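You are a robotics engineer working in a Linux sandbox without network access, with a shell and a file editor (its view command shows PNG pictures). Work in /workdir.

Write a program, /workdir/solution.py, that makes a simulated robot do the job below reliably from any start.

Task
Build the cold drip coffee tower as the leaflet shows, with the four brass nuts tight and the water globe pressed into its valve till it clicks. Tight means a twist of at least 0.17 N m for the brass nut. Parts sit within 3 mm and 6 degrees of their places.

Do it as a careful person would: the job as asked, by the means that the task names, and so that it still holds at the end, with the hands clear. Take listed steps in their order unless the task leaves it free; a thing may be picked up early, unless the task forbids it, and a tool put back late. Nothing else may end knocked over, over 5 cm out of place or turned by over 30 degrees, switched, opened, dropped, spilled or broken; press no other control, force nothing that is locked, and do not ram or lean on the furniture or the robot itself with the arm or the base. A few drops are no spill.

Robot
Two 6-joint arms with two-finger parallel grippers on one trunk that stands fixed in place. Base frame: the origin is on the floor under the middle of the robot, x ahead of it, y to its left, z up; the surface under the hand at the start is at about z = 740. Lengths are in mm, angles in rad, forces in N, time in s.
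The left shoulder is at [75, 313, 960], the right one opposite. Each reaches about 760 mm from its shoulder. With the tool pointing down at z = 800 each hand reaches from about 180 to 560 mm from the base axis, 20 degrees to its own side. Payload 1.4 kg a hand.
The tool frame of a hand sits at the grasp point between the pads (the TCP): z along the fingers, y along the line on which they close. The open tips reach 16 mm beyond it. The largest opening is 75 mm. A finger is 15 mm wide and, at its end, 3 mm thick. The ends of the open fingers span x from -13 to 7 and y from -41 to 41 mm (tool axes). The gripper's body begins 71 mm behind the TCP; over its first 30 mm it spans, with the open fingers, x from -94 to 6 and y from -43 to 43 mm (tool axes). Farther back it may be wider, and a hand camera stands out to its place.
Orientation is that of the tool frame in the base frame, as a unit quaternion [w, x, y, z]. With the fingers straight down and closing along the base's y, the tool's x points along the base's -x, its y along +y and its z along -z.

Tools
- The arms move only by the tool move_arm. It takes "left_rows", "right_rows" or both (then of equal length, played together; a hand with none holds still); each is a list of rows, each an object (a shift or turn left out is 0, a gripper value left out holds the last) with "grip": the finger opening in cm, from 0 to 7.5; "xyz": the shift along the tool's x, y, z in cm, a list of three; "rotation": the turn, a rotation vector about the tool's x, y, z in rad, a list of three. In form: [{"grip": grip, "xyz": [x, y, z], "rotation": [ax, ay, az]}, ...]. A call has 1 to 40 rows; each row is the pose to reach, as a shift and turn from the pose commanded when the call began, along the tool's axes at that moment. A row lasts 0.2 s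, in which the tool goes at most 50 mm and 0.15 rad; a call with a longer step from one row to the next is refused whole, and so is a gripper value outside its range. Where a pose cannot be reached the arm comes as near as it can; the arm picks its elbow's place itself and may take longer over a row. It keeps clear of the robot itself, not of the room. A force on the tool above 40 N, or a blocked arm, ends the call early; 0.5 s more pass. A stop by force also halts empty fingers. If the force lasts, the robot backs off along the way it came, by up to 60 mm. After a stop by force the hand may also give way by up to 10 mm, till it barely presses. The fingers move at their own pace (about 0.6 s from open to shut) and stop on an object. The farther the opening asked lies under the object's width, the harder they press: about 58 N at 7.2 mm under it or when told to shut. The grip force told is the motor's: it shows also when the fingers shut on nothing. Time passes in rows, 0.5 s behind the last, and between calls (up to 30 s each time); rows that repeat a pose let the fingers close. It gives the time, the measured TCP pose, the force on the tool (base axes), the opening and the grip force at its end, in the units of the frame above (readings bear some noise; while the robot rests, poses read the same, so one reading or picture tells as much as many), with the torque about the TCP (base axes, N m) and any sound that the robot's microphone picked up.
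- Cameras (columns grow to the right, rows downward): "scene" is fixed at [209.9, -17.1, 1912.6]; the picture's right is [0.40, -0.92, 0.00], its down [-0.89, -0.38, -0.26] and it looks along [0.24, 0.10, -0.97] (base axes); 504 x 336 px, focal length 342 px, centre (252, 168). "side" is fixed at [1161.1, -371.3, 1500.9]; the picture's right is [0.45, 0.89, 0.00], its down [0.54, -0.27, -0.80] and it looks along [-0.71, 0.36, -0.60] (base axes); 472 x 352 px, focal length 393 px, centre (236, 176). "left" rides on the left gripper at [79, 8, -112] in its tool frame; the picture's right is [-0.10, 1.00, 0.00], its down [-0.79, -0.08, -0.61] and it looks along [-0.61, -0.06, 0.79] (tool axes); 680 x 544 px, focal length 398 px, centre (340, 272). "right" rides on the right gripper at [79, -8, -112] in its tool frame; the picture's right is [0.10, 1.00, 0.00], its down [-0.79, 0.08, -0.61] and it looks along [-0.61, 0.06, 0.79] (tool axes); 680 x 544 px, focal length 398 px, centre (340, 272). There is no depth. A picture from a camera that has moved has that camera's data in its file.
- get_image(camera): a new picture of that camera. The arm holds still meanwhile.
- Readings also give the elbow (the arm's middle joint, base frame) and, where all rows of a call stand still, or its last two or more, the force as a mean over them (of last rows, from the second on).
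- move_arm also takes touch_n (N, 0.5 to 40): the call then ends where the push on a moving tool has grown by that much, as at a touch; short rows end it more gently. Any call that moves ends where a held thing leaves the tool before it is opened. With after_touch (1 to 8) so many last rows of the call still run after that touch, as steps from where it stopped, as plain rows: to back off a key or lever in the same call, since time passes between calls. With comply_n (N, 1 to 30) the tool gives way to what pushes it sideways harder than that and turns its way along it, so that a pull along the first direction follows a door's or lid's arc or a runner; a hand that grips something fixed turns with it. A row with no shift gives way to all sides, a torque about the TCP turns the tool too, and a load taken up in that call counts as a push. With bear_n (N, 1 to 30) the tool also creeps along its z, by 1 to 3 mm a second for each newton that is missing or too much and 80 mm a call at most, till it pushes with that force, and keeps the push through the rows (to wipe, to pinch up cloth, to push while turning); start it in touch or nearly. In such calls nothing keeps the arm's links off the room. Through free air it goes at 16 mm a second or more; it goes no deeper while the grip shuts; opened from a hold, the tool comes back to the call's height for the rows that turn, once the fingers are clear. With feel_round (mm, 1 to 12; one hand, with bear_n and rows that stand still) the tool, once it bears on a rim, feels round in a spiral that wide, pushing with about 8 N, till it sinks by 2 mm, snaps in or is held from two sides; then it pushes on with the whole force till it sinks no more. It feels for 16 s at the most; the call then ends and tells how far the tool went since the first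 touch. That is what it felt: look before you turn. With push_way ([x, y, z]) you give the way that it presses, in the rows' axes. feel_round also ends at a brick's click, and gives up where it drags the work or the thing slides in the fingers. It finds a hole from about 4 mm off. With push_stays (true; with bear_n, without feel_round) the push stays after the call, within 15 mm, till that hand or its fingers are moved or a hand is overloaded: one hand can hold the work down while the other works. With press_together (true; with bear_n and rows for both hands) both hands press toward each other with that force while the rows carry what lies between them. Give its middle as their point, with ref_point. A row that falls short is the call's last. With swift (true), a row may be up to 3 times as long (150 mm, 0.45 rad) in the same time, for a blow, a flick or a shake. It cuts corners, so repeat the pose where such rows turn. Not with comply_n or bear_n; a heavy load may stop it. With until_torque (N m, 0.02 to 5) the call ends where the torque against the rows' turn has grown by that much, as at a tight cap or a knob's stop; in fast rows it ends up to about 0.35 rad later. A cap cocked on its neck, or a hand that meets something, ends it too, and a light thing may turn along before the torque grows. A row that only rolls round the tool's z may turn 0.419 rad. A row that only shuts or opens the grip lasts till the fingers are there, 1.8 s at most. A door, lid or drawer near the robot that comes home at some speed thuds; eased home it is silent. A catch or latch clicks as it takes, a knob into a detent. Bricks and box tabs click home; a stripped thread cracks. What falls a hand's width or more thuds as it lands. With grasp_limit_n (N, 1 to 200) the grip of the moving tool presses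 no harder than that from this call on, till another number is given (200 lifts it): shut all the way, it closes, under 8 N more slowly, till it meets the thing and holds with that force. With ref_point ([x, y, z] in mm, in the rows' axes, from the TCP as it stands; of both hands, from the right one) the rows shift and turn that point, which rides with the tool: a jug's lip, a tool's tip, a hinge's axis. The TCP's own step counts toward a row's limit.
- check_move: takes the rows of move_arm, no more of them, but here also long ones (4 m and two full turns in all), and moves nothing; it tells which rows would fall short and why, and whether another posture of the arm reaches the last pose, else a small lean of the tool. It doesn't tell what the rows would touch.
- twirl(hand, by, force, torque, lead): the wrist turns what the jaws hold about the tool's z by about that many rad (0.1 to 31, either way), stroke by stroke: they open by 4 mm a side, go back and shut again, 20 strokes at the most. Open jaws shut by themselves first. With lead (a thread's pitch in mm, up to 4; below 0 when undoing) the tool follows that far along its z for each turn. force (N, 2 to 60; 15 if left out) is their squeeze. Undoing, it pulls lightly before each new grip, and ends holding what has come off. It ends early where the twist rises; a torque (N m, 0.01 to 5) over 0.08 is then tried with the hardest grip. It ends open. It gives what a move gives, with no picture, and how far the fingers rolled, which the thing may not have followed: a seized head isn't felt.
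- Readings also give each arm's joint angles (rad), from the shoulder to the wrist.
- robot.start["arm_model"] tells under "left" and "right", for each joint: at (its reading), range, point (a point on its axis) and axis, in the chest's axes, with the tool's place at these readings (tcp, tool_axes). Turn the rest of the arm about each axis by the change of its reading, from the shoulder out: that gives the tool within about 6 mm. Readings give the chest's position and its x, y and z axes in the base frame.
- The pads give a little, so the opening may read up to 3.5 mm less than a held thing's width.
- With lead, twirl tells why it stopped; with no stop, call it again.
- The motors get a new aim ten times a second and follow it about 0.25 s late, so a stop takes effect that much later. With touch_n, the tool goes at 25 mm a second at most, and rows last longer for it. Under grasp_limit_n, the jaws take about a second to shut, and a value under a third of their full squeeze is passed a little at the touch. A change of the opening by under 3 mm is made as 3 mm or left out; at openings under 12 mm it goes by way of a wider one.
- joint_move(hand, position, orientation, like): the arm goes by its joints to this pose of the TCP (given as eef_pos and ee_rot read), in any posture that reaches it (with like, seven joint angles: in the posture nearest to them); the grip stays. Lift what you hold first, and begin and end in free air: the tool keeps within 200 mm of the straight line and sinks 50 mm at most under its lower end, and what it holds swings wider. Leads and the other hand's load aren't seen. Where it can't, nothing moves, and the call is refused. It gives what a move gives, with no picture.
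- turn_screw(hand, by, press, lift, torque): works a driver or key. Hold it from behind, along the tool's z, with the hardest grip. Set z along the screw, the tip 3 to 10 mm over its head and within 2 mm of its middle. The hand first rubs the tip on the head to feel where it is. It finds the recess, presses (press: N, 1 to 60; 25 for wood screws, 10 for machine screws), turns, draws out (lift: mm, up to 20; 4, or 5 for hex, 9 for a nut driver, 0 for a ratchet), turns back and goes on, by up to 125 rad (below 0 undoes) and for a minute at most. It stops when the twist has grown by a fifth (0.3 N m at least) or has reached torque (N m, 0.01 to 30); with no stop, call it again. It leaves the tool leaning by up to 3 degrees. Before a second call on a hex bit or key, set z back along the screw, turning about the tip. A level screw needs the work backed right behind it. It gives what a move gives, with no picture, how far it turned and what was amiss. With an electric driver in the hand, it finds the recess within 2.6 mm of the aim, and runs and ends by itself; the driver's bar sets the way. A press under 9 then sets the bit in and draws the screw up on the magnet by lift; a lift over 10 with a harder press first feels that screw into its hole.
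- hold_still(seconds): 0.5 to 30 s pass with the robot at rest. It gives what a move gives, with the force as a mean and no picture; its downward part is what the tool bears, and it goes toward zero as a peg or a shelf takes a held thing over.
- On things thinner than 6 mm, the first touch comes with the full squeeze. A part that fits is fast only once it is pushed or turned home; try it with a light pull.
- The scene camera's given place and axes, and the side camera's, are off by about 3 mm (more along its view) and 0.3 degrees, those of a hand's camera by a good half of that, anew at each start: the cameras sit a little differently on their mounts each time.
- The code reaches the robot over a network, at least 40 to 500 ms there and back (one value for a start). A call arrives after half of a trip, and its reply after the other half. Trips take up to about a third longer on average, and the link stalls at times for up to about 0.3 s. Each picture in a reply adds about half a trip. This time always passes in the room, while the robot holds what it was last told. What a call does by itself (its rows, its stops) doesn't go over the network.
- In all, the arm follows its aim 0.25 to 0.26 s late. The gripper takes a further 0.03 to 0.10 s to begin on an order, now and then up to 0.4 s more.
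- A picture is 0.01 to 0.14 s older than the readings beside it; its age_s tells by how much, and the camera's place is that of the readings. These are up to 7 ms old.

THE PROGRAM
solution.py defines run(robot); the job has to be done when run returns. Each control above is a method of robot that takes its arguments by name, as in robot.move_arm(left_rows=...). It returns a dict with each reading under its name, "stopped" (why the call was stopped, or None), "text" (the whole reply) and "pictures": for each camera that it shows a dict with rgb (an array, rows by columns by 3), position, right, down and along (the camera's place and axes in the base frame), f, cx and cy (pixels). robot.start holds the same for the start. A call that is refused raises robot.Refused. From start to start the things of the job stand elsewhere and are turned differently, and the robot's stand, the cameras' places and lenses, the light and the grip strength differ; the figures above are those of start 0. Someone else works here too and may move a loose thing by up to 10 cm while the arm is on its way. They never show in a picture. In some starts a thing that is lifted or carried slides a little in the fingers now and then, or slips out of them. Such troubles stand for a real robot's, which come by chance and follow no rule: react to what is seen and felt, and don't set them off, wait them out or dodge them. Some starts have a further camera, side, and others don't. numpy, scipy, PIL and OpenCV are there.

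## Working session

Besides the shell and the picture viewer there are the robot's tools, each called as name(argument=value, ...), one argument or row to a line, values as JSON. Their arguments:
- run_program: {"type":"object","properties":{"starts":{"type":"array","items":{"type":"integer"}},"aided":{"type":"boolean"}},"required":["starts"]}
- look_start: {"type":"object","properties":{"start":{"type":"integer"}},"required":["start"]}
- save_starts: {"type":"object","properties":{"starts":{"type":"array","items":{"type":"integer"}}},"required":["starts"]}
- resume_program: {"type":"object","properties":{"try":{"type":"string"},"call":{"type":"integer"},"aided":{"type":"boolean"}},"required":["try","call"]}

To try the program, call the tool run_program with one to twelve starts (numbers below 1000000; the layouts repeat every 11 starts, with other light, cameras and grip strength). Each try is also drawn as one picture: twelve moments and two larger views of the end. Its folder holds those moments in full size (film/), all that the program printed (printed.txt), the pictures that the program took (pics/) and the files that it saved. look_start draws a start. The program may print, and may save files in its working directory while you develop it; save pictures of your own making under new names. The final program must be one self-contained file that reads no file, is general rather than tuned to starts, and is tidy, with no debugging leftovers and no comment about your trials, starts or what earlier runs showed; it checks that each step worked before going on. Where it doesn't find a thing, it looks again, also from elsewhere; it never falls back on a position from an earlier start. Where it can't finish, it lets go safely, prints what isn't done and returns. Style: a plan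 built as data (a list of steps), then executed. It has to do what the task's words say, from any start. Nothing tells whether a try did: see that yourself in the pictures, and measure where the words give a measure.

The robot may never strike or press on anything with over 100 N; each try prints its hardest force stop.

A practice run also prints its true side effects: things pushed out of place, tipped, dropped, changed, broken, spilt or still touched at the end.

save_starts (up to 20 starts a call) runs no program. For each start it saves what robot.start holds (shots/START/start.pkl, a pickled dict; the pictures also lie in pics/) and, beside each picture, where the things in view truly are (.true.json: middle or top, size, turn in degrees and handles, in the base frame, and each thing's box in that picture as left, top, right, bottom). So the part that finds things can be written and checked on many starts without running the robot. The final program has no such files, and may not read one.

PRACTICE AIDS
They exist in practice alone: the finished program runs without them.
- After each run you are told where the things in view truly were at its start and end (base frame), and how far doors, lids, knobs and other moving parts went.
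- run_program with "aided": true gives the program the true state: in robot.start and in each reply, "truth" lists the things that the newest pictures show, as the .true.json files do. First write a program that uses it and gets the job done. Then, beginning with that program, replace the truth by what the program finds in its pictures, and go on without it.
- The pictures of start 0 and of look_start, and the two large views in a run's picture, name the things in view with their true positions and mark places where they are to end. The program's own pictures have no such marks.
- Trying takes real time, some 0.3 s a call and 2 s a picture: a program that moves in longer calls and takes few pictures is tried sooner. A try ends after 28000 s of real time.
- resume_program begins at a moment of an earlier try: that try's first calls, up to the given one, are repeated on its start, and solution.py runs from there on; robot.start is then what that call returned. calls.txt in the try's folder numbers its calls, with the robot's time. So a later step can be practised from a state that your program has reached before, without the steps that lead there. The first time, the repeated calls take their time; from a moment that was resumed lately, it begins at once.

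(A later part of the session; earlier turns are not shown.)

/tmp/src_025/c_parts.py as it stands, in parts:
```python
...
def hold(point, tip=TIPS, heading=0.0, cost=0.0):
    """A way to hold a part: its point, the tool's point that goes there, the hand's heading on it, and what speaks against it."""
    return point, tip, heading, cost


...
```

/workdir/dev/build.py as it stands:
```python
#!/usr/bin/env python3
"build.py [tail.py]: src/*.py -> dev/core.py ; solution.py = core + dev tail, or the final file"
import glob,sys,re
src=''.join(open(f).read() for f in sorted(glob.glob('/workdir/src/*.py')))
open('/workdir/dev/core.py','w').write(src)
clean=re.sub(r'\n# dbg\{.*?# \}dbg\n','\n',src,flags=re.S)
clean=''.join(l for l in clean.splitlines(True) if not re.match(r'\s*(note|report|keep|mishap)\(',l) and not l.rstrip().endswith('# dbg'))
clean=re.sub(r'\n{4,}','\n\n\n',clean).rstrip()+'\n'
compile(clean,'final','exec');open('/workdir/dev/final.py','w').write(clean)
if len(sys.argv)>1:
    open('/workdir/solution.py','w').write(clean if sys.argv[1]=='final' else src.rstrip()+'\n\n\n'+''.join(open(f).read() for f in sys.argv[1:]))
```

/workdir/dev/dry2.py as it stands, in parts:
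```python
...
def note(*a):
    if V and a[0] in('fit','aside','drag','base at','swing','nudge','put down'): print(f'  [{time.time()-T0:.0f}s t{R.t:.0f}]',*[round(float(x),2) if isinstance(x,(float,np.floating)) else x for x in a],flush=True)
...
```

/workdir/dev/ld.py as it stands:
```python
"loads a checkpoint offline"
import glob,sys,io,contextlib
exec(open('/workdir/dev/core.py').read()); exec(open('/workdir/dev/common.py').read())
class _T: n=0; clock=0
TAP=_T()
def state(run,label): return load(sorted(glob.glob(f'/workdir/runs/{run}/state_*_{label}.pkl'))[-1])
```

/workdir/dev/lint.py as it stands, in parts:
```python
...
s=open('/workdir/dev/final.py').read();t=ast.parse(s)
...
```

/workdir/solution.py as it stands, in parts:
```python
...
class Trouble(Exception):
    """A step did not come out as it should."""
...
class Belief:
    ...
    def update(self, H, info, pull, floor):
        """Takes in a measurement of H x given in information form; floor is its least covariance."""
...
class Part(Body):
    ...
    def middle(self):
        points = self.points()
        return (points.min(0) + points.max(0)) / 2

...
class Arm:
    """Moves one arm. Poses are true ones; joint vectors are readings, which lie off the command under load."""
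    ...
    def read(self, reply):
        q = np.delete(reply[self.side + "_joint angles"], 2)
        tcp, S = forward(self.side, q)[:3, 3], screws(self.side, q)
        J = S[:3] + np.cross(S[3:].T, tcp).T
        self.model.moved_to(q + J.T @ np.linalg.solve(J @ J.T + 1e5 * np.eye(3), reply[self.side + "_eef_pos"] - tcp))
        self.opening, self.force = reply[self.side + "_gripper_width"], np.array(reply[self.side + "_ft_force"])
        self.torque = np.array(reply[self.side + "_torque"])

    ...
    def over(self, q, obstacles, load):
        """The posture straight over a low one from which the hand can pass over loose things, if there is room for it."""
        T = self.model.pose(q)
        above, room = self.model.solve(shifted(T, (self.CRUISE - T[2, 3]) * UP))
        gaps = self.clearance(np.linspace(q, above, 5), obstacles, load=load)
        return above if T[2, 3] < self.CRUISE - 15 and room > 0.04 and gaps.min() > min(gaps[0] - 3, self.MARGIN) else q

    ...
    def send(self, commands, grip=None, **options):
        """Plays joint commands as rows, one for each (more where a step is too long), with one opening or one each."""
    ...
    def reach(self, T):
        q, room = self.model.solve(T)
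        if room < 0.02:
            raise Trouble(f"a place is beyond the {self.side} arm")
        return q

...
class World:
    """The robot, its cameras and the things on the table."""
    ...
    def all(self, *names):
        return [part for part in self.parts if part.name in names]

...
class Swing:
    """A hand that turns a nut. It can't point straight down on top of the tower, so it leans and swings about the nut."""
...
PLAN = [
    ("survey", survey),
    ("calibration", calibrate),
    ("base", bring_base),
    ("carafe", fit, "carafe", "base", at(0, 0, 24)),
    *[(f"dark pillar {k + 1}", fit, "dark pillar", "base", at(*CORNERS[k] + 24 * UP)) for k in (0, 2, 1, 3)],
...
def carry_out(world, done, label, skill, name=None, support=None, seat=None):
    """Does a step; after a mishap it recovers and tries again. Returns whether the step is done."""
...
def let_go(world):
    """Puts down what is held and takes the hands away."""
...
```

View /workdir/v/a.png

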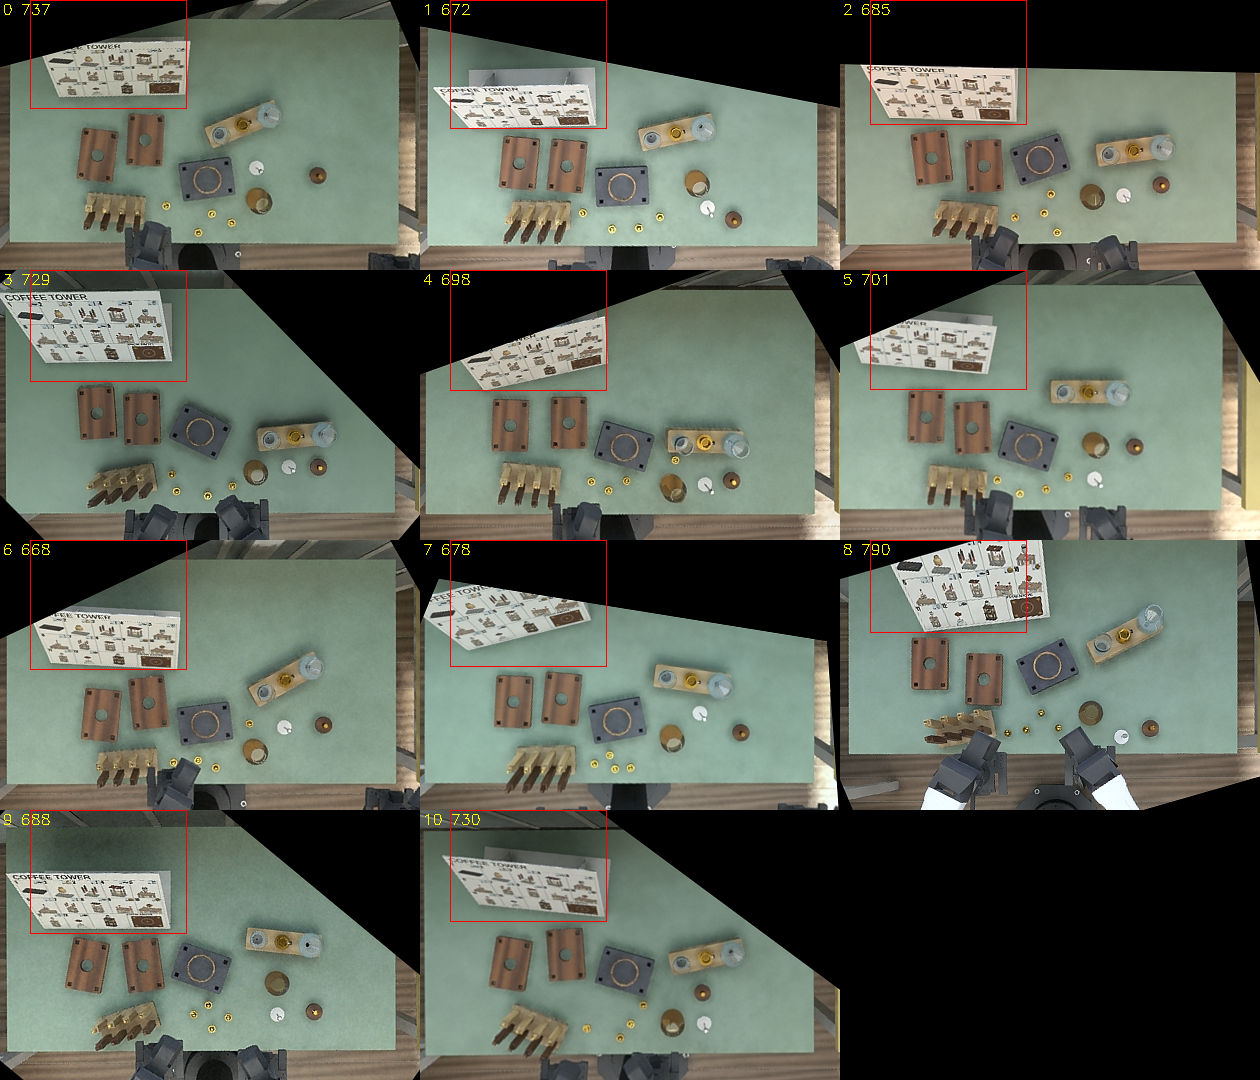

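```bash
cd /workdir/dev; cat > x13.py <<'E'
_follow = Arm.follow
DROP = {}
def follow(self, qs, push=(0, 0, 0), **options):
    part = self.held
    if not part or not DROP.get(part.name) or sys._getframe(1).f_code.co_name != 'ride' or len(qs) < 14:
        return _follow(self, qs, push, **options)
    DROP[part.name] -= 1
    k = int(RNG.integers(2, 10)); wide = min(75, self.hold.width + 14)
    _follow(self, qs[:k + 2], grip=[0] * k + [wide] * 3)
    note('DROP', part.name, part.middle())
    self.send([self.command] * 5, grip=0)
    raise Trouble('drop failed')
Arm.follow = follow
@guarded
def run(robot):
    global RNG
    world, done = World(robot), {}
    RNG = np.random.default_rng(int(abs(robot.start['left_eef_pos'][0] * 1000 + robot.start['right_eef_pos'][0] * 10)))
    DROP.update({name: int(RNG.random() < p) for name, p in dict(filter=.7, valve=.7, cup=.7, globe=.6, lid=.5, carafe=.4).items()})
    for step in PLAN:
        if step[0] in ('nut 2', 'nut 3', 'nut 4') or len(step) > 3 and step[3] not in done: continue
        globals()['ATTEMPTS'] = 5
        if not carry_out(world, done, *step):
            note('FAILED', step[0]); let_go(world)
            if step[0] not in ('carafe', 'cup', 'filter', 'lid', 'nut 1'): break
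            if step[0] != 'nut 1':
                for part in world.all(step[2]): world.parts.remove(part)
    note('END', [s[0] for s in PLAN if s[0] not in done and s[0] not in ('nut 2', 'nut 3', 'nut 4')])
E
cd /workdir && python3 dev/build.py dev/common.py dev/x13.py && python3 -c "compile(open('solution.py').read(),'s','exec')" && cd dev && python3 lint.py | tail -3; cp -r ../src src_030
```

```text
unused set()
unused attr set()
2224 lines; long: 8 max 142
```

run_program(
  starts=[60,61,62,63,64,65,66,67,68,69,70,1008],
  aided=true,
)

```text
start 60: the program ran to its end; ended at 1508 s after 710 calls; force stops 0; side effects: none; picture: runs/035_start60/film.png
truly, at the start (base frame, mm): stone tower base middle [506.0, 78.0, 754.0], turned -107.0 degrees; amber carafe middle [513.0, -141.0, 785.0], turned -94.0 degrees; dark pillar middle [372.0, 389.0, 825.0], turned -97.0 degrees; pale pillar middle [422.0, 383.0, 825.0], turned -97.0 degrees; dark pillar middle [366.0, 339.0, 825.0], turned -97.0 degrees; pale pillar middle [416.0, 334.0, 825.0], turned -97.0 degrees; dark pillar middle [360.0, 290.0, 825.0], turned -97.0 degrees; pale pillar middle [410.0, 284.0, 825.0], turned -97.0 degrees; dark pillar middle [355.0, 240.0, 825.0], turned -97.0 degrees; pale pillar middle [404.0, 234.0, 825.0], turned -97.0 degrees; tower shelf middle [565.0, 262.0, 746.0], turned 3.0 degrees; tower shelf middle [600.0, 415.0, 746.0], turned -1.0 degrees; glass grounds cup middle [689.0, -29.0, 796.0], turned -90.0 degrees; white filter disc middle [396.0, -144.0, 778.0], turned -123.0 degrees; brass drip valve middle [689.0, -111.0, 777.0], turned -90.0 degrees; globe lid middle [504.0, -276.0, 756.0], turned -83.0 degrees
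truly, at the end (base frame, mm): stone tower base middle [424.0, 3.0, 754.0], turned -67.0 degrees; amber carafe middle [424.0, 3.0, 808.0], turned -87.0 degrees; pale pillar middle [356.0, 50.0, 961.0], turned -157.0 degrees; dark pillar middle [356.0, 50.0, 829.0], turned -157.0 degrees; pale pillar middle [410.0, -79.0, 961.0], turned -157.0 degrees; dark pillar middle [438.0, 85.0, 829.0], turned -157.0 degrees; pale pillar middle [438.0, 85.0, 961.0], turned -157.0 degrees; dark pillar middle [493.0, -44.0, 829.0], turned -159.0 degrees; pale pillar middle [493.0, -44.0, 961.0], turned -161.0 degrees; tower shelf middle [424.0, 3.0, 1011.0], turned -67.0 degrees; tower shelf middle [424.0, 3.0, 889.0], turned -67.0 degrees; glass grounds cup middle [838.0, -78.0, 767.0], turned -115.0 degrees; white filter disc middle [396.0, -144.0, 778.0], turned -123.0 degrees; brass drip valve middle [425.0, 2.0, 1014.0], turned -63.0 degrees; globe lid middle [424.0, 3.0, 1135.0], turned -47.0 degrees; brass nut middle [392.0, 179.0, 748.0], turned -86.0 degrees
calls 710 clock 1508.4 real 3481

start 61: the program ran to its end; ended at 1997 s after 784 calls; force stops 0; side effects: none; picture: runs/035_start61/film.png
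truly, at the start (base frame, mm): stone tower base middle [494.0, 19.0, 754.0], turned -83.0 degrees; amber carafe middle [404.0, -143.0, 785.0], turned -79.0 degrees; dark pillar middle [331.0, 345.0, 825.0], turned -86.0 degrees; pale pillar middle [380.0, 348.0, 825.0], turned -86.0 degrees; dark pillar middle [334.0, 295.0, 825.0], turned -86.0 degrees; pale pillar middle [384.0, 298.0, 825.0], turned -86.0 degrees; dark pillar middle [338.0, 245.0, 825.0], turned -86.0 degrees; pale pillar middle [388.0, 249.0, 825.0], turned -86.0 degrees; dark pillar middle [342.0, 195.0, 825.0], turned -86.0 degrees; pale pillar middle [392.0, 199.0, 825.0], turned -86.0 degrees; tower shelf middle [562.0, 205.0, 746.0], turned 6.0 degrees; tower shelf middle [522.0, 362.0, 746.0], turned -5.0 degrees; glass grounds cup middle [600.0, -169.0, 796.0], turned -60.0 degrees; white filter disc middle [480.0, -245.0, 778.0], turned -89.0 degrees; brass drip valve middle [640.0, -240.0, 777.0], turned -60.0 degrees; globe lid middle [488.0, -374.0, 756.0], turned -122.0 degrees
truly, at the end (base frame, mm): stone tower base middle [431.0, 8.0, 754.0], turned -47.0 degrees; amber carafe middle [431.0, 8.0, 808.0], turned -62.0 degrees; dark pillar middle [350.0, 29.0, 829.0], turned -139.0 degrees; pale pillar middle [350.0, 29.0, 961.0], turned -139.0 degrees; pale pillar middle [416.0, 90.0, 961.0], turned -138.0 degrees; dark pillar middle [416.0, 90.0, 829.0], turned -138.0 degrees; pale pillar middle [445.0, -74.0, 961.0], turned -138.0 degrees; dark pillar middle [511.0, -13.0, 829.0], turned -140.0 degrees; pale pillar middle [511.0, -13.0, 961.0], turned -141.0 degrees; tower shelf middle [430.0, 8.0, 1011.0], turned -47.0 degrees; tower shelf middle [430.0, 8.0, 889.0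], turned -48.0 degrees; glass grounds cup middle [430.0, 8.0, 911.0], turned -18.0 degrees; white filter disc middle [429.0, 8.0, 936.0], turned -50.0 degrees; brass drip valve middle [595.0, -162.0, 794.0], turned -19.0 degrees; globe lid middle [488.0, -374.0, 756.0], turned -122.0 degrees; brass nut middle [364.0, 123.0, 748.0], turned -91.0 degrees
calls 784 clock 1997.3 real 4227

start 62: the program ran to its end; ended at 2458 s after 970 calls; force stops 0; side effects: none; picture: runs/035_start62/film.png
truly, at the start (base frame, mm): stone tower base middle [505.0, 37.0, 754.0], turned -79.0 degrees; amber carafe middle [449.0, -140.0, 785.0], turned -93.0 degrees; dark pillar middle [345.0, 347.0, 825.0], turned -89.0 degrees; pale pillar middle [395.0, 348.0, 825.0], turned -89.0 degrees; dark pillar middle [346.0, 297.0, 825.0], turned -89.0 degrees; pale pillar middle [396.0, 298.0, 825.0], turned -89.0 degrees; dark pillar middle [347.0, 247.0, 825.0], turned -89.0 degrees; pale pillar middle [397.0, 248.0, 825.0], turned -89.0 degrees; dark pillar middle [348.0, 197.0, 825.0], turned -89.0 degrees; pale pillar middle [398.0, 198.0, 825.0], turned -89.0 degrees; tower shelf middle [573.0, 222.0, 746.0], turned -5.0 degrees; tower shelf middle [564.0, 381.0, 746.0], turned -3.0 degrees; glass grounds cup middle [651.0, -120.0, 796.0], turned -98.0 degrees; white filter disc middle [525.0, -236.0, 778.0], turned -129.0 degrees; brass drip valve middle [640.0, -201.0, 777.0], turned -98.0 degrees; globe lid middle [462.0, -371.0, 756.0], turned -66.0 degrees
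truly, at the end (base frame, mm): stone tower base middle [433.0, 11.0, 754.0], turned -63.0 degrees; amber carafe middle [432.0, 10.0, 808.0], turned -83.0 degrees; dark pillar middle [424.0, -72.0, 829.0], turned -154.0 degrees; pale pillar middle [424.0, -72.0, 961.0], turned -154.0 degrees; dark pillar middle [442.0, 93.0, 829.0], turned -153.0 degrees; pale pillar middle [442.0, 93.0, 961.0], turned -154.0 degrees; dark pillar middle [361.0, 53.0, 829.0], turned -154.0 degrees; dark pillar middle [505.0, -32.0, 829.0], turned -155.0 degrees; pale pillar middle [505.0, -32.0, 961.0], turned -157.0 degrees; tower shelf middle [433.0, 11.0, 1011.0], turned -63.0 degrees; tower shelf middle [433.0, 11.0, 889.0], turned -63.0 degrees; brass drip valve middle [434.0, 9.0, 1014.0], turned -64.0 degrees; globe lid middle [433.0, 10.0, 1135.0], turned -9.0 degrees; brass nut middle [420.0, 426.0, 748.0], turned -102.0 degrees; brass nut middle [396.0, -224.0, 748.0], turned -148.0 degrees; brass nut middle [347.0, -175.0, 748.0], turned -88.0 degrees
calls 970 clock 2457.4 real 4796

start 63: the program ran to its end; ended at 2303 s after 994 calls; force stops 0; side effects: none; picture: runs/035_start63/film.png
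truly, at the start (base frame, mm): stone tower base middle [676.0, 12.0, 754.0], turned -65.0 degrees; amber carafe middle [520.0, -128.0, 785.0], turned -85.0 degrees; dark pillar middle [433.0, 353.0, 825.0], turned -79.0 degrees; pale pillar middle [482.0, 363.0, 825.0], turned -79.0 degrees; dark pillar middle [443.0, 304.0, 825.0], turned -79.0 degrees; pale pillar middle [492.0, 313.0, 825.0], turned -79.0 degrees; dark pillar middle [452.0, 255.0, 825.0], turned -79.0 degrees; pale pillar middle [501.0, 264.0, 825.0], turned -79.0 degrees; dark pillar middle [462.0, 206.0, 825.0], turned -79.0 degrees; pale pillar middle [511.0, 215.0, 825.0], turned -79.0 degrees; tower shelf middle [637.0, 224.0, 746.0], turned -2.0 degrees; tower shelf middle [689.0, 403.0, 746.0], turned -1.0 degrees; glass grounds cup middle [730.0, -162.0, 796.0], turned -63.0 degrees; white filter disc middle [446.0, -232.0, 778.0], turned -116.0 degrees; brass drip valve middle [768.0, -235.0, 777.0], turned -63.0 degrees; globe lid middle [473.0, -327.0, 756.0], turned -84.0 degrees
truly, at the end (base frame, mm): stone tower base middle [493.0, 44.0, 754.0], turned -48.0 degrees; amber carafe middle [492.0, 45.0, 808.0], turned -65.0 degrees; dark pillar middle [412.0, 67.0, 829.0], turned -139.0 degrees; pale pillar middle [506.0, -38.0, 961.0], turned -139.0 degrees; dark pillar middle [506.0, -38.0, 829.0], turned -139.0 degrees; pale pillar middle [479.0, 127.0, 961.0], turned -139.0 degrees; pale pillar middle [573.0, 22.0, 961.0], turned -142.0 degrees; dark pillar middle [573.0, 22.0, 829.0], turned -140.0 degrees; pale pillar middle [412.0, 67.0, 961.0], turned -139.0 degrees; tower shelf middle [492.0, 45.0, 1011.0], turned -48.0 degrees; tower shelf middle [492.0, 45.0,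 889.0], turned -48.0 degrees; glass grounds cup middle [492.0, 44.0, 911.0], turned -33.0 degrees; white filter disc middle [492.0, 44.0, 936.0], turned -98.0 degrees; brass drip valve middle [766.0, -237.0, 777.0], turned -60.0 degrees; globe lid middle [473.0, -327.0, 756.0], turned -84.0 degrees; brass nut middle [573.0, 23.0, 1025.0], turned -133.0 degrees
calls 994 clock 2302.8 real 4777

start 64: the program ran to its end; ended at 2460 s after 885 calls; force stops 0; side effects: none; picture: runs/035_start64/film.png
truly, at the start (base frame, mm): stone tower base middle [568.0, 28.0, 754.0], turned -109.0 degrees; amber carafe middle [519.0, -220.0, 785.0], turned -60.0 degrees; dark pillar middle [343.0, 332.0, 825.0], turned -72.0 degrees; pale pillar middle [390.0, 347.0, 825.0], turned -72.0 degrees; dark pillar middle [358.0, 284.0, 825.0], turned -72.0 degrees; pale pillar middle [405.0, 299.0, 825.0], turned -72.0 degrees; dark pillar middle [373.0, 236.0, 825.0], turned -72.0 degrees; pale pillar middle [420.0, 251.0, 825.0], turned -72.0 degrees; dark pillar middle [388.0, 189.0, 825.0], turned -72.0 degrees; pale pillar middle [435.0, 204.0, 825.0], turned -72.0 degrees; tower shelf middle [577.0, 221.0, 746.0], turned 8.0 degrees; tower shelf middle [578.0, 408.0, 746.0], turned -11.0 degrees; glass grounds cup middle [663.0, -157.0, 796.0], turned -97.0 degrees; white filter disc middle [412.0, -224.0, 778.0], turned -121.0 degrees; brass drip valve middle [654.0, -238.0, 777.0], turned -97.0 degrees; globe lid middle [421.0, -345.0, 756.0], turned -97.0 degrees
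truly, at the end (base frame, mm): stone tower base middle [417.0, 11.0, 754.0], turned -57.0 degrees; amber carafe middle [416.0, 10.0, 808.0], turned -24.0 degrees; dark pillar middle [417.0, -72.0, 829.0], turned -148.0 degrees; pale pillar middle [341.0, 46.0, 961.0], turned -148.0 degrees; dark pillar middle [341.0, 46.0, 829.0], turned -148.0 degrees; pale pillar middle [416.0, -72.0, 961.0], turned -148.0 degrees; dark pillar middle [492.0, -23.0, 829.0], turned -149.0 degrees; pale pillar middle [492.0, -23.0, 961.0], turned -150.0 degrees; dark pillar middle [417.0, 94.0, 829.0], turned -149.0 degrees; pale pillar middle [417.0, 94.0, 961.0], turned -148.0 degrees; tower shelf middle [416.0, 11.0, 1011.0], turned -57.0 degrees; tower shelf middle [417.0, 11.0, 889.0], turned -57.0 degrees; glass grounds cup middle [416.0, 11.0, 911.0], turned -72.0 degrees; white filter disc middle [416.0, 11.0, 936.0], turned -103.0 degrees; brass drip valve middle [653.0, -236.0, 777.0], turned -97.0 degrees; globe lid middle [421.0, -345.0, 756.0], turned -97.0 degrees
calls 885 clock 2459.7 real 4634

start 65: the program ran to its end; ended at 1936 s after 841 calls; force stops 0; side effects: none; picture: runs/035_start65/film.png
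truly, at the start (base frame, mm): stone tower base middle [570.0, 10.0, 754.0], turned -106.0 degrees; amber carafe middle [403.0, -146.0, 785.0], turned -81.0 degrees; dark pillar middle [393.0, 384.0, 825.0], turned -112.0 degrees; pale pillar middle [439.0, 365.0, 825.0], turned -112.0 degrees; dark pillar middle [374.0, 337.0, 825.0], turned -112.0 degrees; pale pillar middle [421.0, 319.0, 825.0], turned -112.0 degrees; dark pillar middle [355.0, 291.0, 825.0], turned -112.0 degrees; pale pillar middle [402.0, 272.0, 825.0], turned -112.0 degrees; dark pillar middle [337.0, 245.0, 825.0], turned -112.0 degrees; pale pillar middle [383.0, 226.0, 825.0], turned -112.0 degrees; tower shelf middle [626.0, 206.0, 746.0], turned 4.0 degrees; tower shelf middle [596.0, 390.0, 746.0], turned -10.0 degrees; glass grounds cup middle [603.0, -176.0, 796.0], turned -78.0 degrees; white filter disc middle [393.0, -252.0, 778.0], turned -90.0 degrees; brass drip valve middle [620.0, -256.0, 777.0], turned -78.0 degrees; globe lid middle [496.0, -246.0, 756.0], turned -78.0 degrees
truly, at the end (base frame, mm): stone tower base middle [433.0, -4.0, 754.0], turned -41.0 degrees; amber carafe middle [432.0, -4.0, 808.0], turned -77.0 degrees; dark pillar middle [350.0, 9.0, 829.0], turned -132.0 degrees; pale pillar middle [350.0, 9.0, 961.0], turned -132.0 degrees; dark pillar middle [455.0, -84.0, 829.0], turned -132.0 degrees; pale pillar middle [455.0, -84.0, 961.0], turned -132.0 degrees; dark pillar middle [410.0, 76.0, 829.0], turned -132.0 degrees; pale pillar middle [410.0, 76.0, 961.0], turned -132.0 degrees; dark pillar middle [515.0, -17.0, 829.0], turned -134.0 degrees; pale pillar middle [515.0, -17.0, 961.0], turned -135.0 degrees; tower shelf middle [433.0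, -4.0, 889.0], turned -42.0 degrees; tower shelf middle [432.0, -4.0, 1011.0], turned -42.0 degrees; glass grounds cup middle [432.0, -4.0, 911.0], turned -55.0 degrees; white filter disc middle [432.0, -3.0, 936.0], turned -72.0 degrees; brass drip valve middle [621.0, -257.0, 777.0], turned -77.0 degrees; globe lid middle [496.0, -246.0, 756.0], turned -78.0 degrees
calls 841 clock 1930.3 real 4142

start 66: the program ran to its end; ended at 1447 s after 664 calls; force stops 0; side effects: none; picture: runs/035_start66/film.png
truly, at the start (base frame, mm): stone tower base middle [507.0, 21.0, 754.0], turned -82.0 degrees; amber carafe middle [440.0, -147.0, 785.0], turned -102.0 degrees; dark pillar middle [390.0, 399.0, 825.0], turned -94.0 degrees; pale pillar middle [440.0, 396.0, 825.0], turned -94.0 degrees; dark pillar middle [386.0, 349.0, 825.0], turned -94.0 degrees; pale pillar middle [436.0, 346.0, 825.0], turned -94.0 degrees; dark pillar middle [383.0, 300.0, 825.0], turned -94.0 degrees; pale pillar middle [433.0, 296.0, 825.0], turned -94.0 degrees; dark pillar middle [379.0, 250.0, 825.0], turned -94.0 degrees; pale pillar middle [429.0, 246.0, 825.0], turned -94.0 degrees; tower shelf middle [635.0, 226.0, 746.0], turned -2.0 degrees; tower shelf middle [584.0, 385.0, 746.0], turned -7.0 degrees; glass grounds cup middle [659.0, -15.0, 796.0], turned -68.0 degrees; white filter disc middle [544.0, -144.0, 778.0], turned -71.0 degrees; brass drip valve middle [691.0, -90.0, 777.0], turned -68.0 degrees; globe lid middle [520.0, -346.0, 756.0], turned -79.0 degrees
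truly, at the end (base frame, mm): stone tower base middle [429.0, 8.0, 754.0], turned -44.0 degrees; amber carafe middle [428.0, 9.0, 808.0], turned -79.0 degrees; dark pillar middle [347.0, 24.0, 829.0], turned -134.0 degrees; pale pillar middle [347.0, 24.0, 961.0], turned -134.0 degrees; dark pillar middle [448.0, -73.0, 829.0], turned -135.0 degrees; pale pillar middle [448.0, -73.0, 961.0], turned -134.0 degrees; dark pillar middle [510.0, -8.0, 829.0], turned -136.0 degrees; pale pillar middle [510.0, -8.0, 961.0], turned -138.0 degrees; dark pillar middle [409.0, 89.0, 829.0], turned -134.0 degrees; pale pillar middle [409.0, 89.0, 961.0], turned -134.0 degrees; tower shelf middle [429.0, 8.0, 889.0], turned -44.0 degrees; tower shelf middle [429.0, 8.0, 1011.0], turned -44.0 degrees; glass grounds cup middle [532.0, -81.0, 767.0], turned -63.0 degrees; white filter disc middle [544.0, -144.0, 778.0], turned -71.0 degrees; brass drip valve middle [691.0, -89.0, 777.0], turned -67.0 degrees; globe lid middle [520.0, -346.0, 756.0], turned -79.0 degrees
calls 664 clock 1436.8 real 3320

start 67: the program ran to its end; ended at 2053 s after 812 calls; force stops 0; side effects: none; picture: runs/035_start67/film.png
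truly, at the start (base frame, mm): stone tower base middle [494.0, 31.0, 754.0], turned -87.0 degrees; amber carafe middle [507.0, -214.0, 785.0], turned -91.0 degrees; dark pillar middle [373.0, 373.0, 825.0], turned -91.0 degrees; pale pillar middle [423.0, 373.0, 825.0], turned -91.0 degrees; dark pillar middle [372.0, 323.0, 825.0], turned -91.0 degrees; pale pillar middle [422.0, 323.0, 825.0], turned -91.0 degrees; dark pillar middle [372.0, 273.0, 825.0], turned -91.0 degrees; pale pillar middle [422.0, 273.0, 825.0], turned -91.0 degrees; dark pillar middle [371.0, 223.0, 825.0], turned -91.0 degrees; pale pillar middle [421.0, 223.0, 825.0], turned -91.0 degrees; tower shelf middle [558.0, 213.0, 746.0], turned -5.0 degrees; tower shelf middle [567.0, 371.0, 746.0], turned -5.0 degrees; glass grounds cup middle [657.0, -65.0, 796.0], turned -77.0 degrees; white filter disc middle [420.0, -253.0, 778.0], turned -67.0 degrees; brass drip valve middle [675.0, -145.0, 777.0], turned -77.0 degrees; globe lid middle [382.0, -338.0, 756.0], turned -112.0 degrees
truly, at the end (base frame, mm): stone tower base middle [415.0, -10.0, 754.0], turned -62.0 degrees; amber carafe middle [414.0, -10.0, 808.0], turned -65.0 degrees; dark pillar middle [342.0, 31.0, 829.0], turned -152.0 degrees; pale pillar middle [342.0, 31.0, 961.0], turned -152.0 degrees; dark pillar middle [408.0, -93.0, 829.0], turned -152.0 degrees; pale pillar middle [408.0, -92.0, 961.0], turned -153.0 degrees; dark pillar middle [422.0, 73.0, 829.0], turned -152.0 degrees; pale pillar middle [488.0, -50.0, 961.0], turned -156.0 degrees; dark pillar middle [488.0, -50.0, 829.0], turned -154.0 degrees; pale pillar middle [422.0, 74.0, 961.0], turned -152.0 degrees; tower shelf middle [415.0, -9.0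, 1011.0], turned -62.0 degrees; tower shelf middle [415.0, -9.0, 889.0], turned -62.0 degrees; glass grounds cup middle [566.0, -60.0, 767.0], turned -90.0 degrees; white filter disc middle [420.0, -253.0, 778.0], turned -67.0 degrees; brass drip valve middle [416.0, -11.0, 1014.0], turned -60.0 degrees; globe lid middle [415.0, -9.0, 1135.0], turned -38.0 degrees
calls 812 clock 2052.6 real 4082

start 68: the program ran to its end; ended at 3116 s after 1322 calls; force stops 0; side effects: none; picture: runs/035_start68/film.png
truly, at the start (base frame, mm): stone tower base middle [572.0, 33.0, 754.0], turned -72.0 degrees; amber carafe middle [452.0, -136.0, 785.0], turned -64.0 degrees; dark pillar middle [368.0, 349.0, 825.0], turned -96.0 degrees; pale pillar middle [418.0, 343.0, 825.0], turned -96.0 degrees; dark pillar middle [363.0, 299.0, 825.0], turned -96.0 degrees; pale pillar middle [412.0, 294.0, 825.0], turned -96.0 degrees; dark pillar middle [357.0, 250.0, 825.0], turned -96.0 degrees; pale pillar middle [407.0, 244.0, 825.0], turned -96.0 degrees; dark pillar middle [351.0, 200.0, 825.0], turned -96.0 degrees; pale pillar middle [401.0, 194.0, 825.0], turned -96.0 degrees; tower shelf middle [551.0, 217.0, 746.0], turned 3.0 degrees; tower shelf middle [578.0, 390.0, 746.0], turned 7.0 degrees; glass grounds cup middle [591.0, -188.0, 796.0], turned -82.0 degrees; white filter disc middle [450.0, -243.0, 778.0], turned -66.0 degrees; brass drip valve middle [602.0, -269.0, 777.0], turned -82.0 degrees; globe lid middle [485.0, -367.0, 756.0], turned -74.0 degrees
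truly, at the end (base frame, mm): stone tower base middle [527.0, 30.0, 754.0], turned -51.0 degrees; amber carafe middle [527.0, 30.0, 808.0], turned -52.0 degrees; dark pillar middle [448.0, 55.0, 829.0], turned -141.0 degrees; pale pillar middle [448.0, 55.0, 961.0], turned -140.0 degrees; dark pillar middle [518.0, 112.0, 829.0], turned -141.0 degrees; pale pillar middle [518.0, 112.0, 961.0], turned -140.0 degrees; dark pillar middle [607.0, 4.0, 829.0], turned -140.0 degrees; pale pillar middle [607.0, 4.0, 961.0], turned -140.0 degrees; tower shelf middle [527.0, 30.0, 1011.0], turned -50.0 degrees; tower shelf middle [527.0, 30.0, 889.0], turned -50.0 degrees; glass grounds cup middle [527.0, 29.0, 911.0], turned -35.0 degrees; white filter disc middle [526.0, 29.0, 936.0], turned -40.0 degrees; brass drip valve middle [529.0, 28.0, 1014.0], turned -50.0 degrees; globe lid middle [527.0, 29.0, 1135.0], turned -49.0 degrees; brass nut middle [371.0, -174.0, 748.0], turned -85.0 degrees; brass nut middle [441.0, -283.0, 748.0], turned -107.0 degrees
calls 1322 clock 3116.1 real 5225

start 69: the program ran to its end; ended at 2402 s after 967 calls; force stops 0; side effects: none; picture: runs/035_start69/film.png
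truly, at the start (base frame, mm): stone tower base middle [563.0, 30.0, 754.0], turned -116.0 degrees; amber carafe middle [432.0, -150.0, 785.0], turned -93.0 degrees; dark pillar middle [362.0, 344.0, 825.0], turned -80.0 degrees; pale pillar middle [411.0, 352.0, 825.0], turned -80.0 degrees; dark pillar middle [370.0, 294.0, 825.0], turned -80.0 degrees; pale pillar middle [420.0, 303.0, 825.0], turned -80.0 degrees; dark pillar middle [379.0, 245.0, 825.0], turned -80.0 degrees; pale pillar middle [428.0, 253.0, 825.0], turned -80.0 degrees; dark pillar middle [387.0, 196.0, 825.0], turned -80.0 degrees; pale pillar middle [436.0, 204.0, 825.0], turned -80.0 degrees; tower shelf middle [605.0, 223.0, 746.0], turned 1.0 degrees; tower shelf middle [625.0, 371.0, 746.0], turned 4.0 degrees; glass grounds cup middle [541.0, -195.0, 796.0], turned -84.0 degrees; white filter disc middle [445.0, -264.0, 778.0], turned -100.0 degrees; brass drip valve middle [549.0, -276.0, 777.0], turned -84.0 degrees; globe lid middle [445.0, -361.0, 756.0], turned -84.0 degrees
truly, at the end (base frame, mm): stone tower base middle [423.0, 1.0, 754.0], turned -47.0 degrees; amber carafe middle [376.0, -102.0, 795.0], turned -68.0 degrees; dark pillar middle [437.0, -81.0, 829.0], turned -138.0 degrees; pale pillar middle [437.0, -81.0, 961.0], turned -138.0 degrees; dark pillar middle [343.0, 22.0, 829.0], turned -138.0 degrees; pale pillar middle [343.0, 22.0, 961.0], turned -138.0 degrees; pale pillar middle [503.0, -20.0, 961.0], turned -141.0 degrees; dark pillar middle [503.0, -20.0, 829.0], turned -139.0 degrees; tower shelf middle [423.0, 1.0, 1011.0], turned -47.0 degrees; tower shelf middle [423.0, 1.0, 889.0], turned -47.0 degrees; glass grounds cup middle [422.0, 1.0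, 911.0], turned -51.0 degrees; white filter disc middle [422.0, 0.0, 936.0], turned -57.0 degrees; brass drip valve middle [424.0, -1.0, 1014.0], turned -46.0 degrees; globe lid middle [423.0, 1.0, 1135.0], turned -55.0 degrees; brass nut middle [461.0, 420.0, 748.0], turned -93.0 degrees; brass nut middle [503.0, -20.0, 1025.0], turned -104.0 degrees
calls 967 clock 2401.5 real 4690

start 70: the program ran to its end; ended at 1610 s after 732 calls; force stops 0; side effects: none; picture: runs/035_start70/film.png
truly, at the start (base frame, mm): stone tower base middle [522.0, 19.0, 754.0], turned -106.0 degrees; amber carafe middle [388.0, -139.0, 785.0], turned -95.0 degrees; dark pillar middle [397.0, 405.0, 825.0], turned -96.0 degrees; pale pillar middle [447.0, 400.0, 825.0], turned -96.0 degrees; dark pillar middle [392.0, 355.0, 825.0], turned -96.0 degrees; pale pillar middle [442.0, 350.0, 825.0], turned -96.0 degrees; dark pillar middle [387.0, 305.0, 825.0], turned -96.0 degrees; pale pillar middle [437.0, 300.0, 825.0], turned -96.0 degrees; dark pillar middle [382.0, 255.0, 825.0], turned -96.0 degrees; pale pillar middle [432.0, 251.0, 825.0], turned -96.0 degrees; tower shelf middle [598.0, 202.0, 746.0], turned 0.0 degrees; tower shelf middle [589.0, 396.0, 746.0], turned -2.0 degrees; glass grounds cup middle [545.0, -156.0, 796.0], turned -91.0 degrees; white filter disc middle [393.0, -250.0, 778.0], turned -81.0 degrees; brass drip valve middle [544.0, -238.0, 777.0], turned -91.0 degrees; globe lid middle [407.0, -337.0, 756.0], turned -69.0 degrees
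truly, at the end (base frame, mm): stone tower base middle [423.0, 2.0, 754.0], turned -49.0 degrees; dark pillar middle [343.0, 25.0, 829.0], turned -139.0 degrees; pale pillar middle [343.0, 26.0, 961.0], turned -139.0 degrees; pale pillar middle [435.0, -80.0, 961.0], turned -139.0 degrees; dark pillar middle [435.0, -80.0, 829.0], turned -139.0 degrees; pale pillar middle [411.0, 85.0, 961.0], turned -139.0 degrees; pale pillar middle [502.0, -21.0, 961.0], turned -143.0 degrees; tower shelf middle [423.0, 2.0, 889.0], turned -49.0 degrees; tower shelf middle [423.0, 3.0, 1011.0], turned -49.0 degrees; glass grounds cup middle [617.0, -135.0, 796.0], turned -84.0 degrees; white filter disc middle [393.0, -250.0, 778.0], turned -81.0 degrees; brass drip valve middle [596.0, -215.0, 777.0], turned -92.0 degrees; globe lid middle [407.0, -337.0, 756.0], turned -69.0 degrees; brass nut middle [406.0, 172.0, 748.0], turned -100.0 degrees; brass nut middle [334.0, 141.0, 748.0], turned -107.0 degrees; brass nut middle [336.0, -379.0, 748.0], turned -136.0 degrees
calls 732 clock 1609.7 real 3548

start 1008: the program ran to its end; ended at 3148 s after 1108 calls; force stops 0; side effects: none; picture: runs/035_start1008/film.png
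truly, at the start (base frame, mm): stone tower base middle [505.0, 37.0, 754.0], turned -79.0 degrees; amber carafe middle [449.0, -140.0, 785.0], turned -93.0 degrees; dark pillar middle [345.0, 347.0, 825.0], turned -89.0 degrees; pale pillar middle [395.0, 348.0, 825.0], turned -89.0 degrees; dark pillar middle [346.0, 297.0, 825.0], turned -89.0 degrees; pale pillar middle [396.0, 298.0, 825.0], turned -89.0 degrees; dark pillar middle [347.0, 247.0, 825.0], turned -89.0 degrees; pale pillar middle [397.0, 248.0, 825.0], turned -89.0 degrees; dark pillar middle [348.0, 197.0, 825.0], turned -89.0 degrees; pale pillar middle [398.0, 198.0, 825.0], turned -89.0 degrees; tower shelf middle [573.0, 222.0, 746.0], turned -5.0 degrees; tower shelf middle [564.0, 381.0, 746.0], turned -3.0 degrees; glass grounds cup middle [651.0, -120.0, 796.0], turned -98.0 degrees; white filter disc middle [525.0, -236.0, 778.0], turned -129.0 degrees; brass drip valve middle [640.0, -201.0, 777.0], turned -98.0 degrees; globe lid middle [462.0, -371.0, 756.0], turned -66.0 degrees
truly, at the end (base frame, mm): stone tower base middle [414.0, 12.0, 754.0], turned -62.0 degrees; amber carafe middle [415.0, 12.0, 808.0], turned -76.0 degrees; dark pillar middle [408.0, -71.0, 829.0], turned -153.0 degrees; pale pillar middle [408.0, -71.0, 961.0], turned -153.0 degrees; dark pillar middle [342.0, 52.0, 829.0], turned -153.0 degrees; pale pillar middle [342.0, 52.0, 961.0], turned -152.0 degrees; dark pillar middle [421.0, 95.0, 829.0], turned -152.0 degrees; pale pillar middle [487.0, -29.0, 961.0], turned -156.0 degrees; dark pillar middle [487.0, -29.0, 829.0], turned -154.0 degrees; pale pillar middle [421.0, 95.0, 961.0], turned -152.0 degrees; tower shelf middle [414.0, 12.0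, 1011.0], turned -62.0 degrees; tower shelf middle [414.0, 12.0, 889.0], turned -62.0 degrees; glass grounds cup middle [545.0, -181.0, 767.0], turned -63.0 degrees; white filter disc middle [525.0, -236.0, 778.0], turned -129.0 degrees; brass drip valve middle [643.0, -204.0, 787.0], turned -78.0 degrees; globe lid middle [462.0, -371.0, 756.0], turned -66.0 degrees
calls 1108 clock 3148.1 real 5294
```

```bash
cd /workdir/dev; for d in ../runs/035_start*; do echo "== ${d##*start}"; grep -E '^[a-z].*: |\] (DROP|FAILED|END)' $d/out.txt | grep -v "slipped from" | sed 's/  */ /g;s/\[ /[/g;s/\.[0-9]*//g' | uniq -c | sed 's/^ *//;s/^1 //' | cut -c1-90 | tr '\n' '|'; echo; done
```

```text
== 1008
base: the nut is not where it should be|carafe: the base is not where it should be|[577 t1559] DROP cup [572 -50 981]|4 cup: the cup is out of reach|[631 t1653] FAILED cup|[853 t2412] DROP valve [639 -182 868]|valve: the valve is not where it should be|valve: the valve is nowhere to be seen|valve: the valve is not where it should be|valve: the valve is nowhere to be seen|[1106 t3133] FAILED valve|[1108 t3148] END ['cup', 'filter', 'valve', 'globe', 'lid', 'hands clear']|
== 60
[166 t337] DROP carafe [507 -123 850]|[361 t756] DROP cup [649 -40 976]|4 cup: the cup is out of reach|[398 t790] FAILED cup|[611 t1311] DROP valve [671 -128 945]|[710 t1508] END ['cup', 'filter']|
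== 61
[317 t747] DROP filter [489 -130 1001]|[592 t1488] DROP valve [536 -95 1074]|4 valve: the valve is nowhere to be seen|[782 t1986] FAILED valve|[784 t1997] END ['valve', 'globe', 'lid', 'hands clear']|
== 62
[375 t908] DROP cup [549 -55 982]|[747 t1888] DROP valve [606 -142 1044]|valve: the valve sits askew|valve: the valve is not where it should be|[883 t2219] DROP globe [624 -242 1035]|lid: the lid is not where it should be|[970 t2457] END []|
== 63
base: the carafe is not where it should be|carafe: the carafe is not where it should be|[410 t869] DROP cup [725 -136 896 ]|[458 t964] DROP filter [508 -136 933]|[818 t1866] DROP valve [749 -159 961]|4 valve: the valve is nowhere to be seen|[992 t2294] FAILED valve|[994 t2303] END ['valve', 'globe', 'lid', 'hands clear']|
== 64
[215 t546] DROP carafe [517 -229 827]|[435 t1130] DROP filter [437 -194 923]|[710 t1918] DROP valve [636 -182 976]|4 valve: the valve is nowhere to be seen|[883 t2447] FAILED valve|[885 t2460] END ['valve', 'globe', 'lid', 'hands clear']|
== 65
[325 t693] DROP cup [592 -150 892 ]|[647 t1444] DROP valve [596 -207 961]|3 valve: the valve is nowhere to be seen|valve: the valve is out of reach|[841 t1930] FAILED valve|[841 t1930] END ['valve', 'globe', 'lid', 'hands clear']|
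== 66
[319 t665] DROP cup [572 -24 980]|4 cup: the cup is out of reach|[356 t701] FAILED cup|[621 t1382] DROP valve [689 -88 891]|4 valve: the valve is out of reach|[664 t1437] FAILED valve|[664 t1437] END ['cup', 'filter', 'valve', 'globe', 'lid', 'hands clear']|
== 67
base: the base is not where it should be|[203 t470] DROP carafe [509 -196 823 ]|[413 t998] DROP cup [591 -27 959]|cup: the cup is nowhere to be seen|3 cup: the cup is out of reach|[482 t1143] FAILED cup|[699 t1770] DROP valve [684 -136 903]|[812 t2053] END ['cup', 'filter']|
== 68
base: the nut is not where it should be|[306 t691] DROP cup [588 -184 877]|5 nut 1: no grip takes the nut to its place|[1202 t2847] FAILED nut 1|[1322 t3116] END ['nut 1']|
== 69
[181 t427] DROP carafe [420 -1 848]|2 carafe: the carafe is not where it should be|2 carafe: the carafe is nowhere to be seen|[367 t972] FAILED carafe|nut 1: the nut is not where it should be|[842 t2132] DROP valve [561 -257 918]|[921 t2297] DROP lid [439 -319 911]|[967 t2402] END ['carafe']|
== 70
[339 t732] DROP cup [537 -118 927]|4 cup: the cup is out of reach|[378 t762] FAILED cup|5 valve: the valve is not where it should be|[731 t1603] FAILED valve|[732 t1610] END ['cup', 'filter', 'valve', 'globe', 'lid', 'hands clear']|
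```

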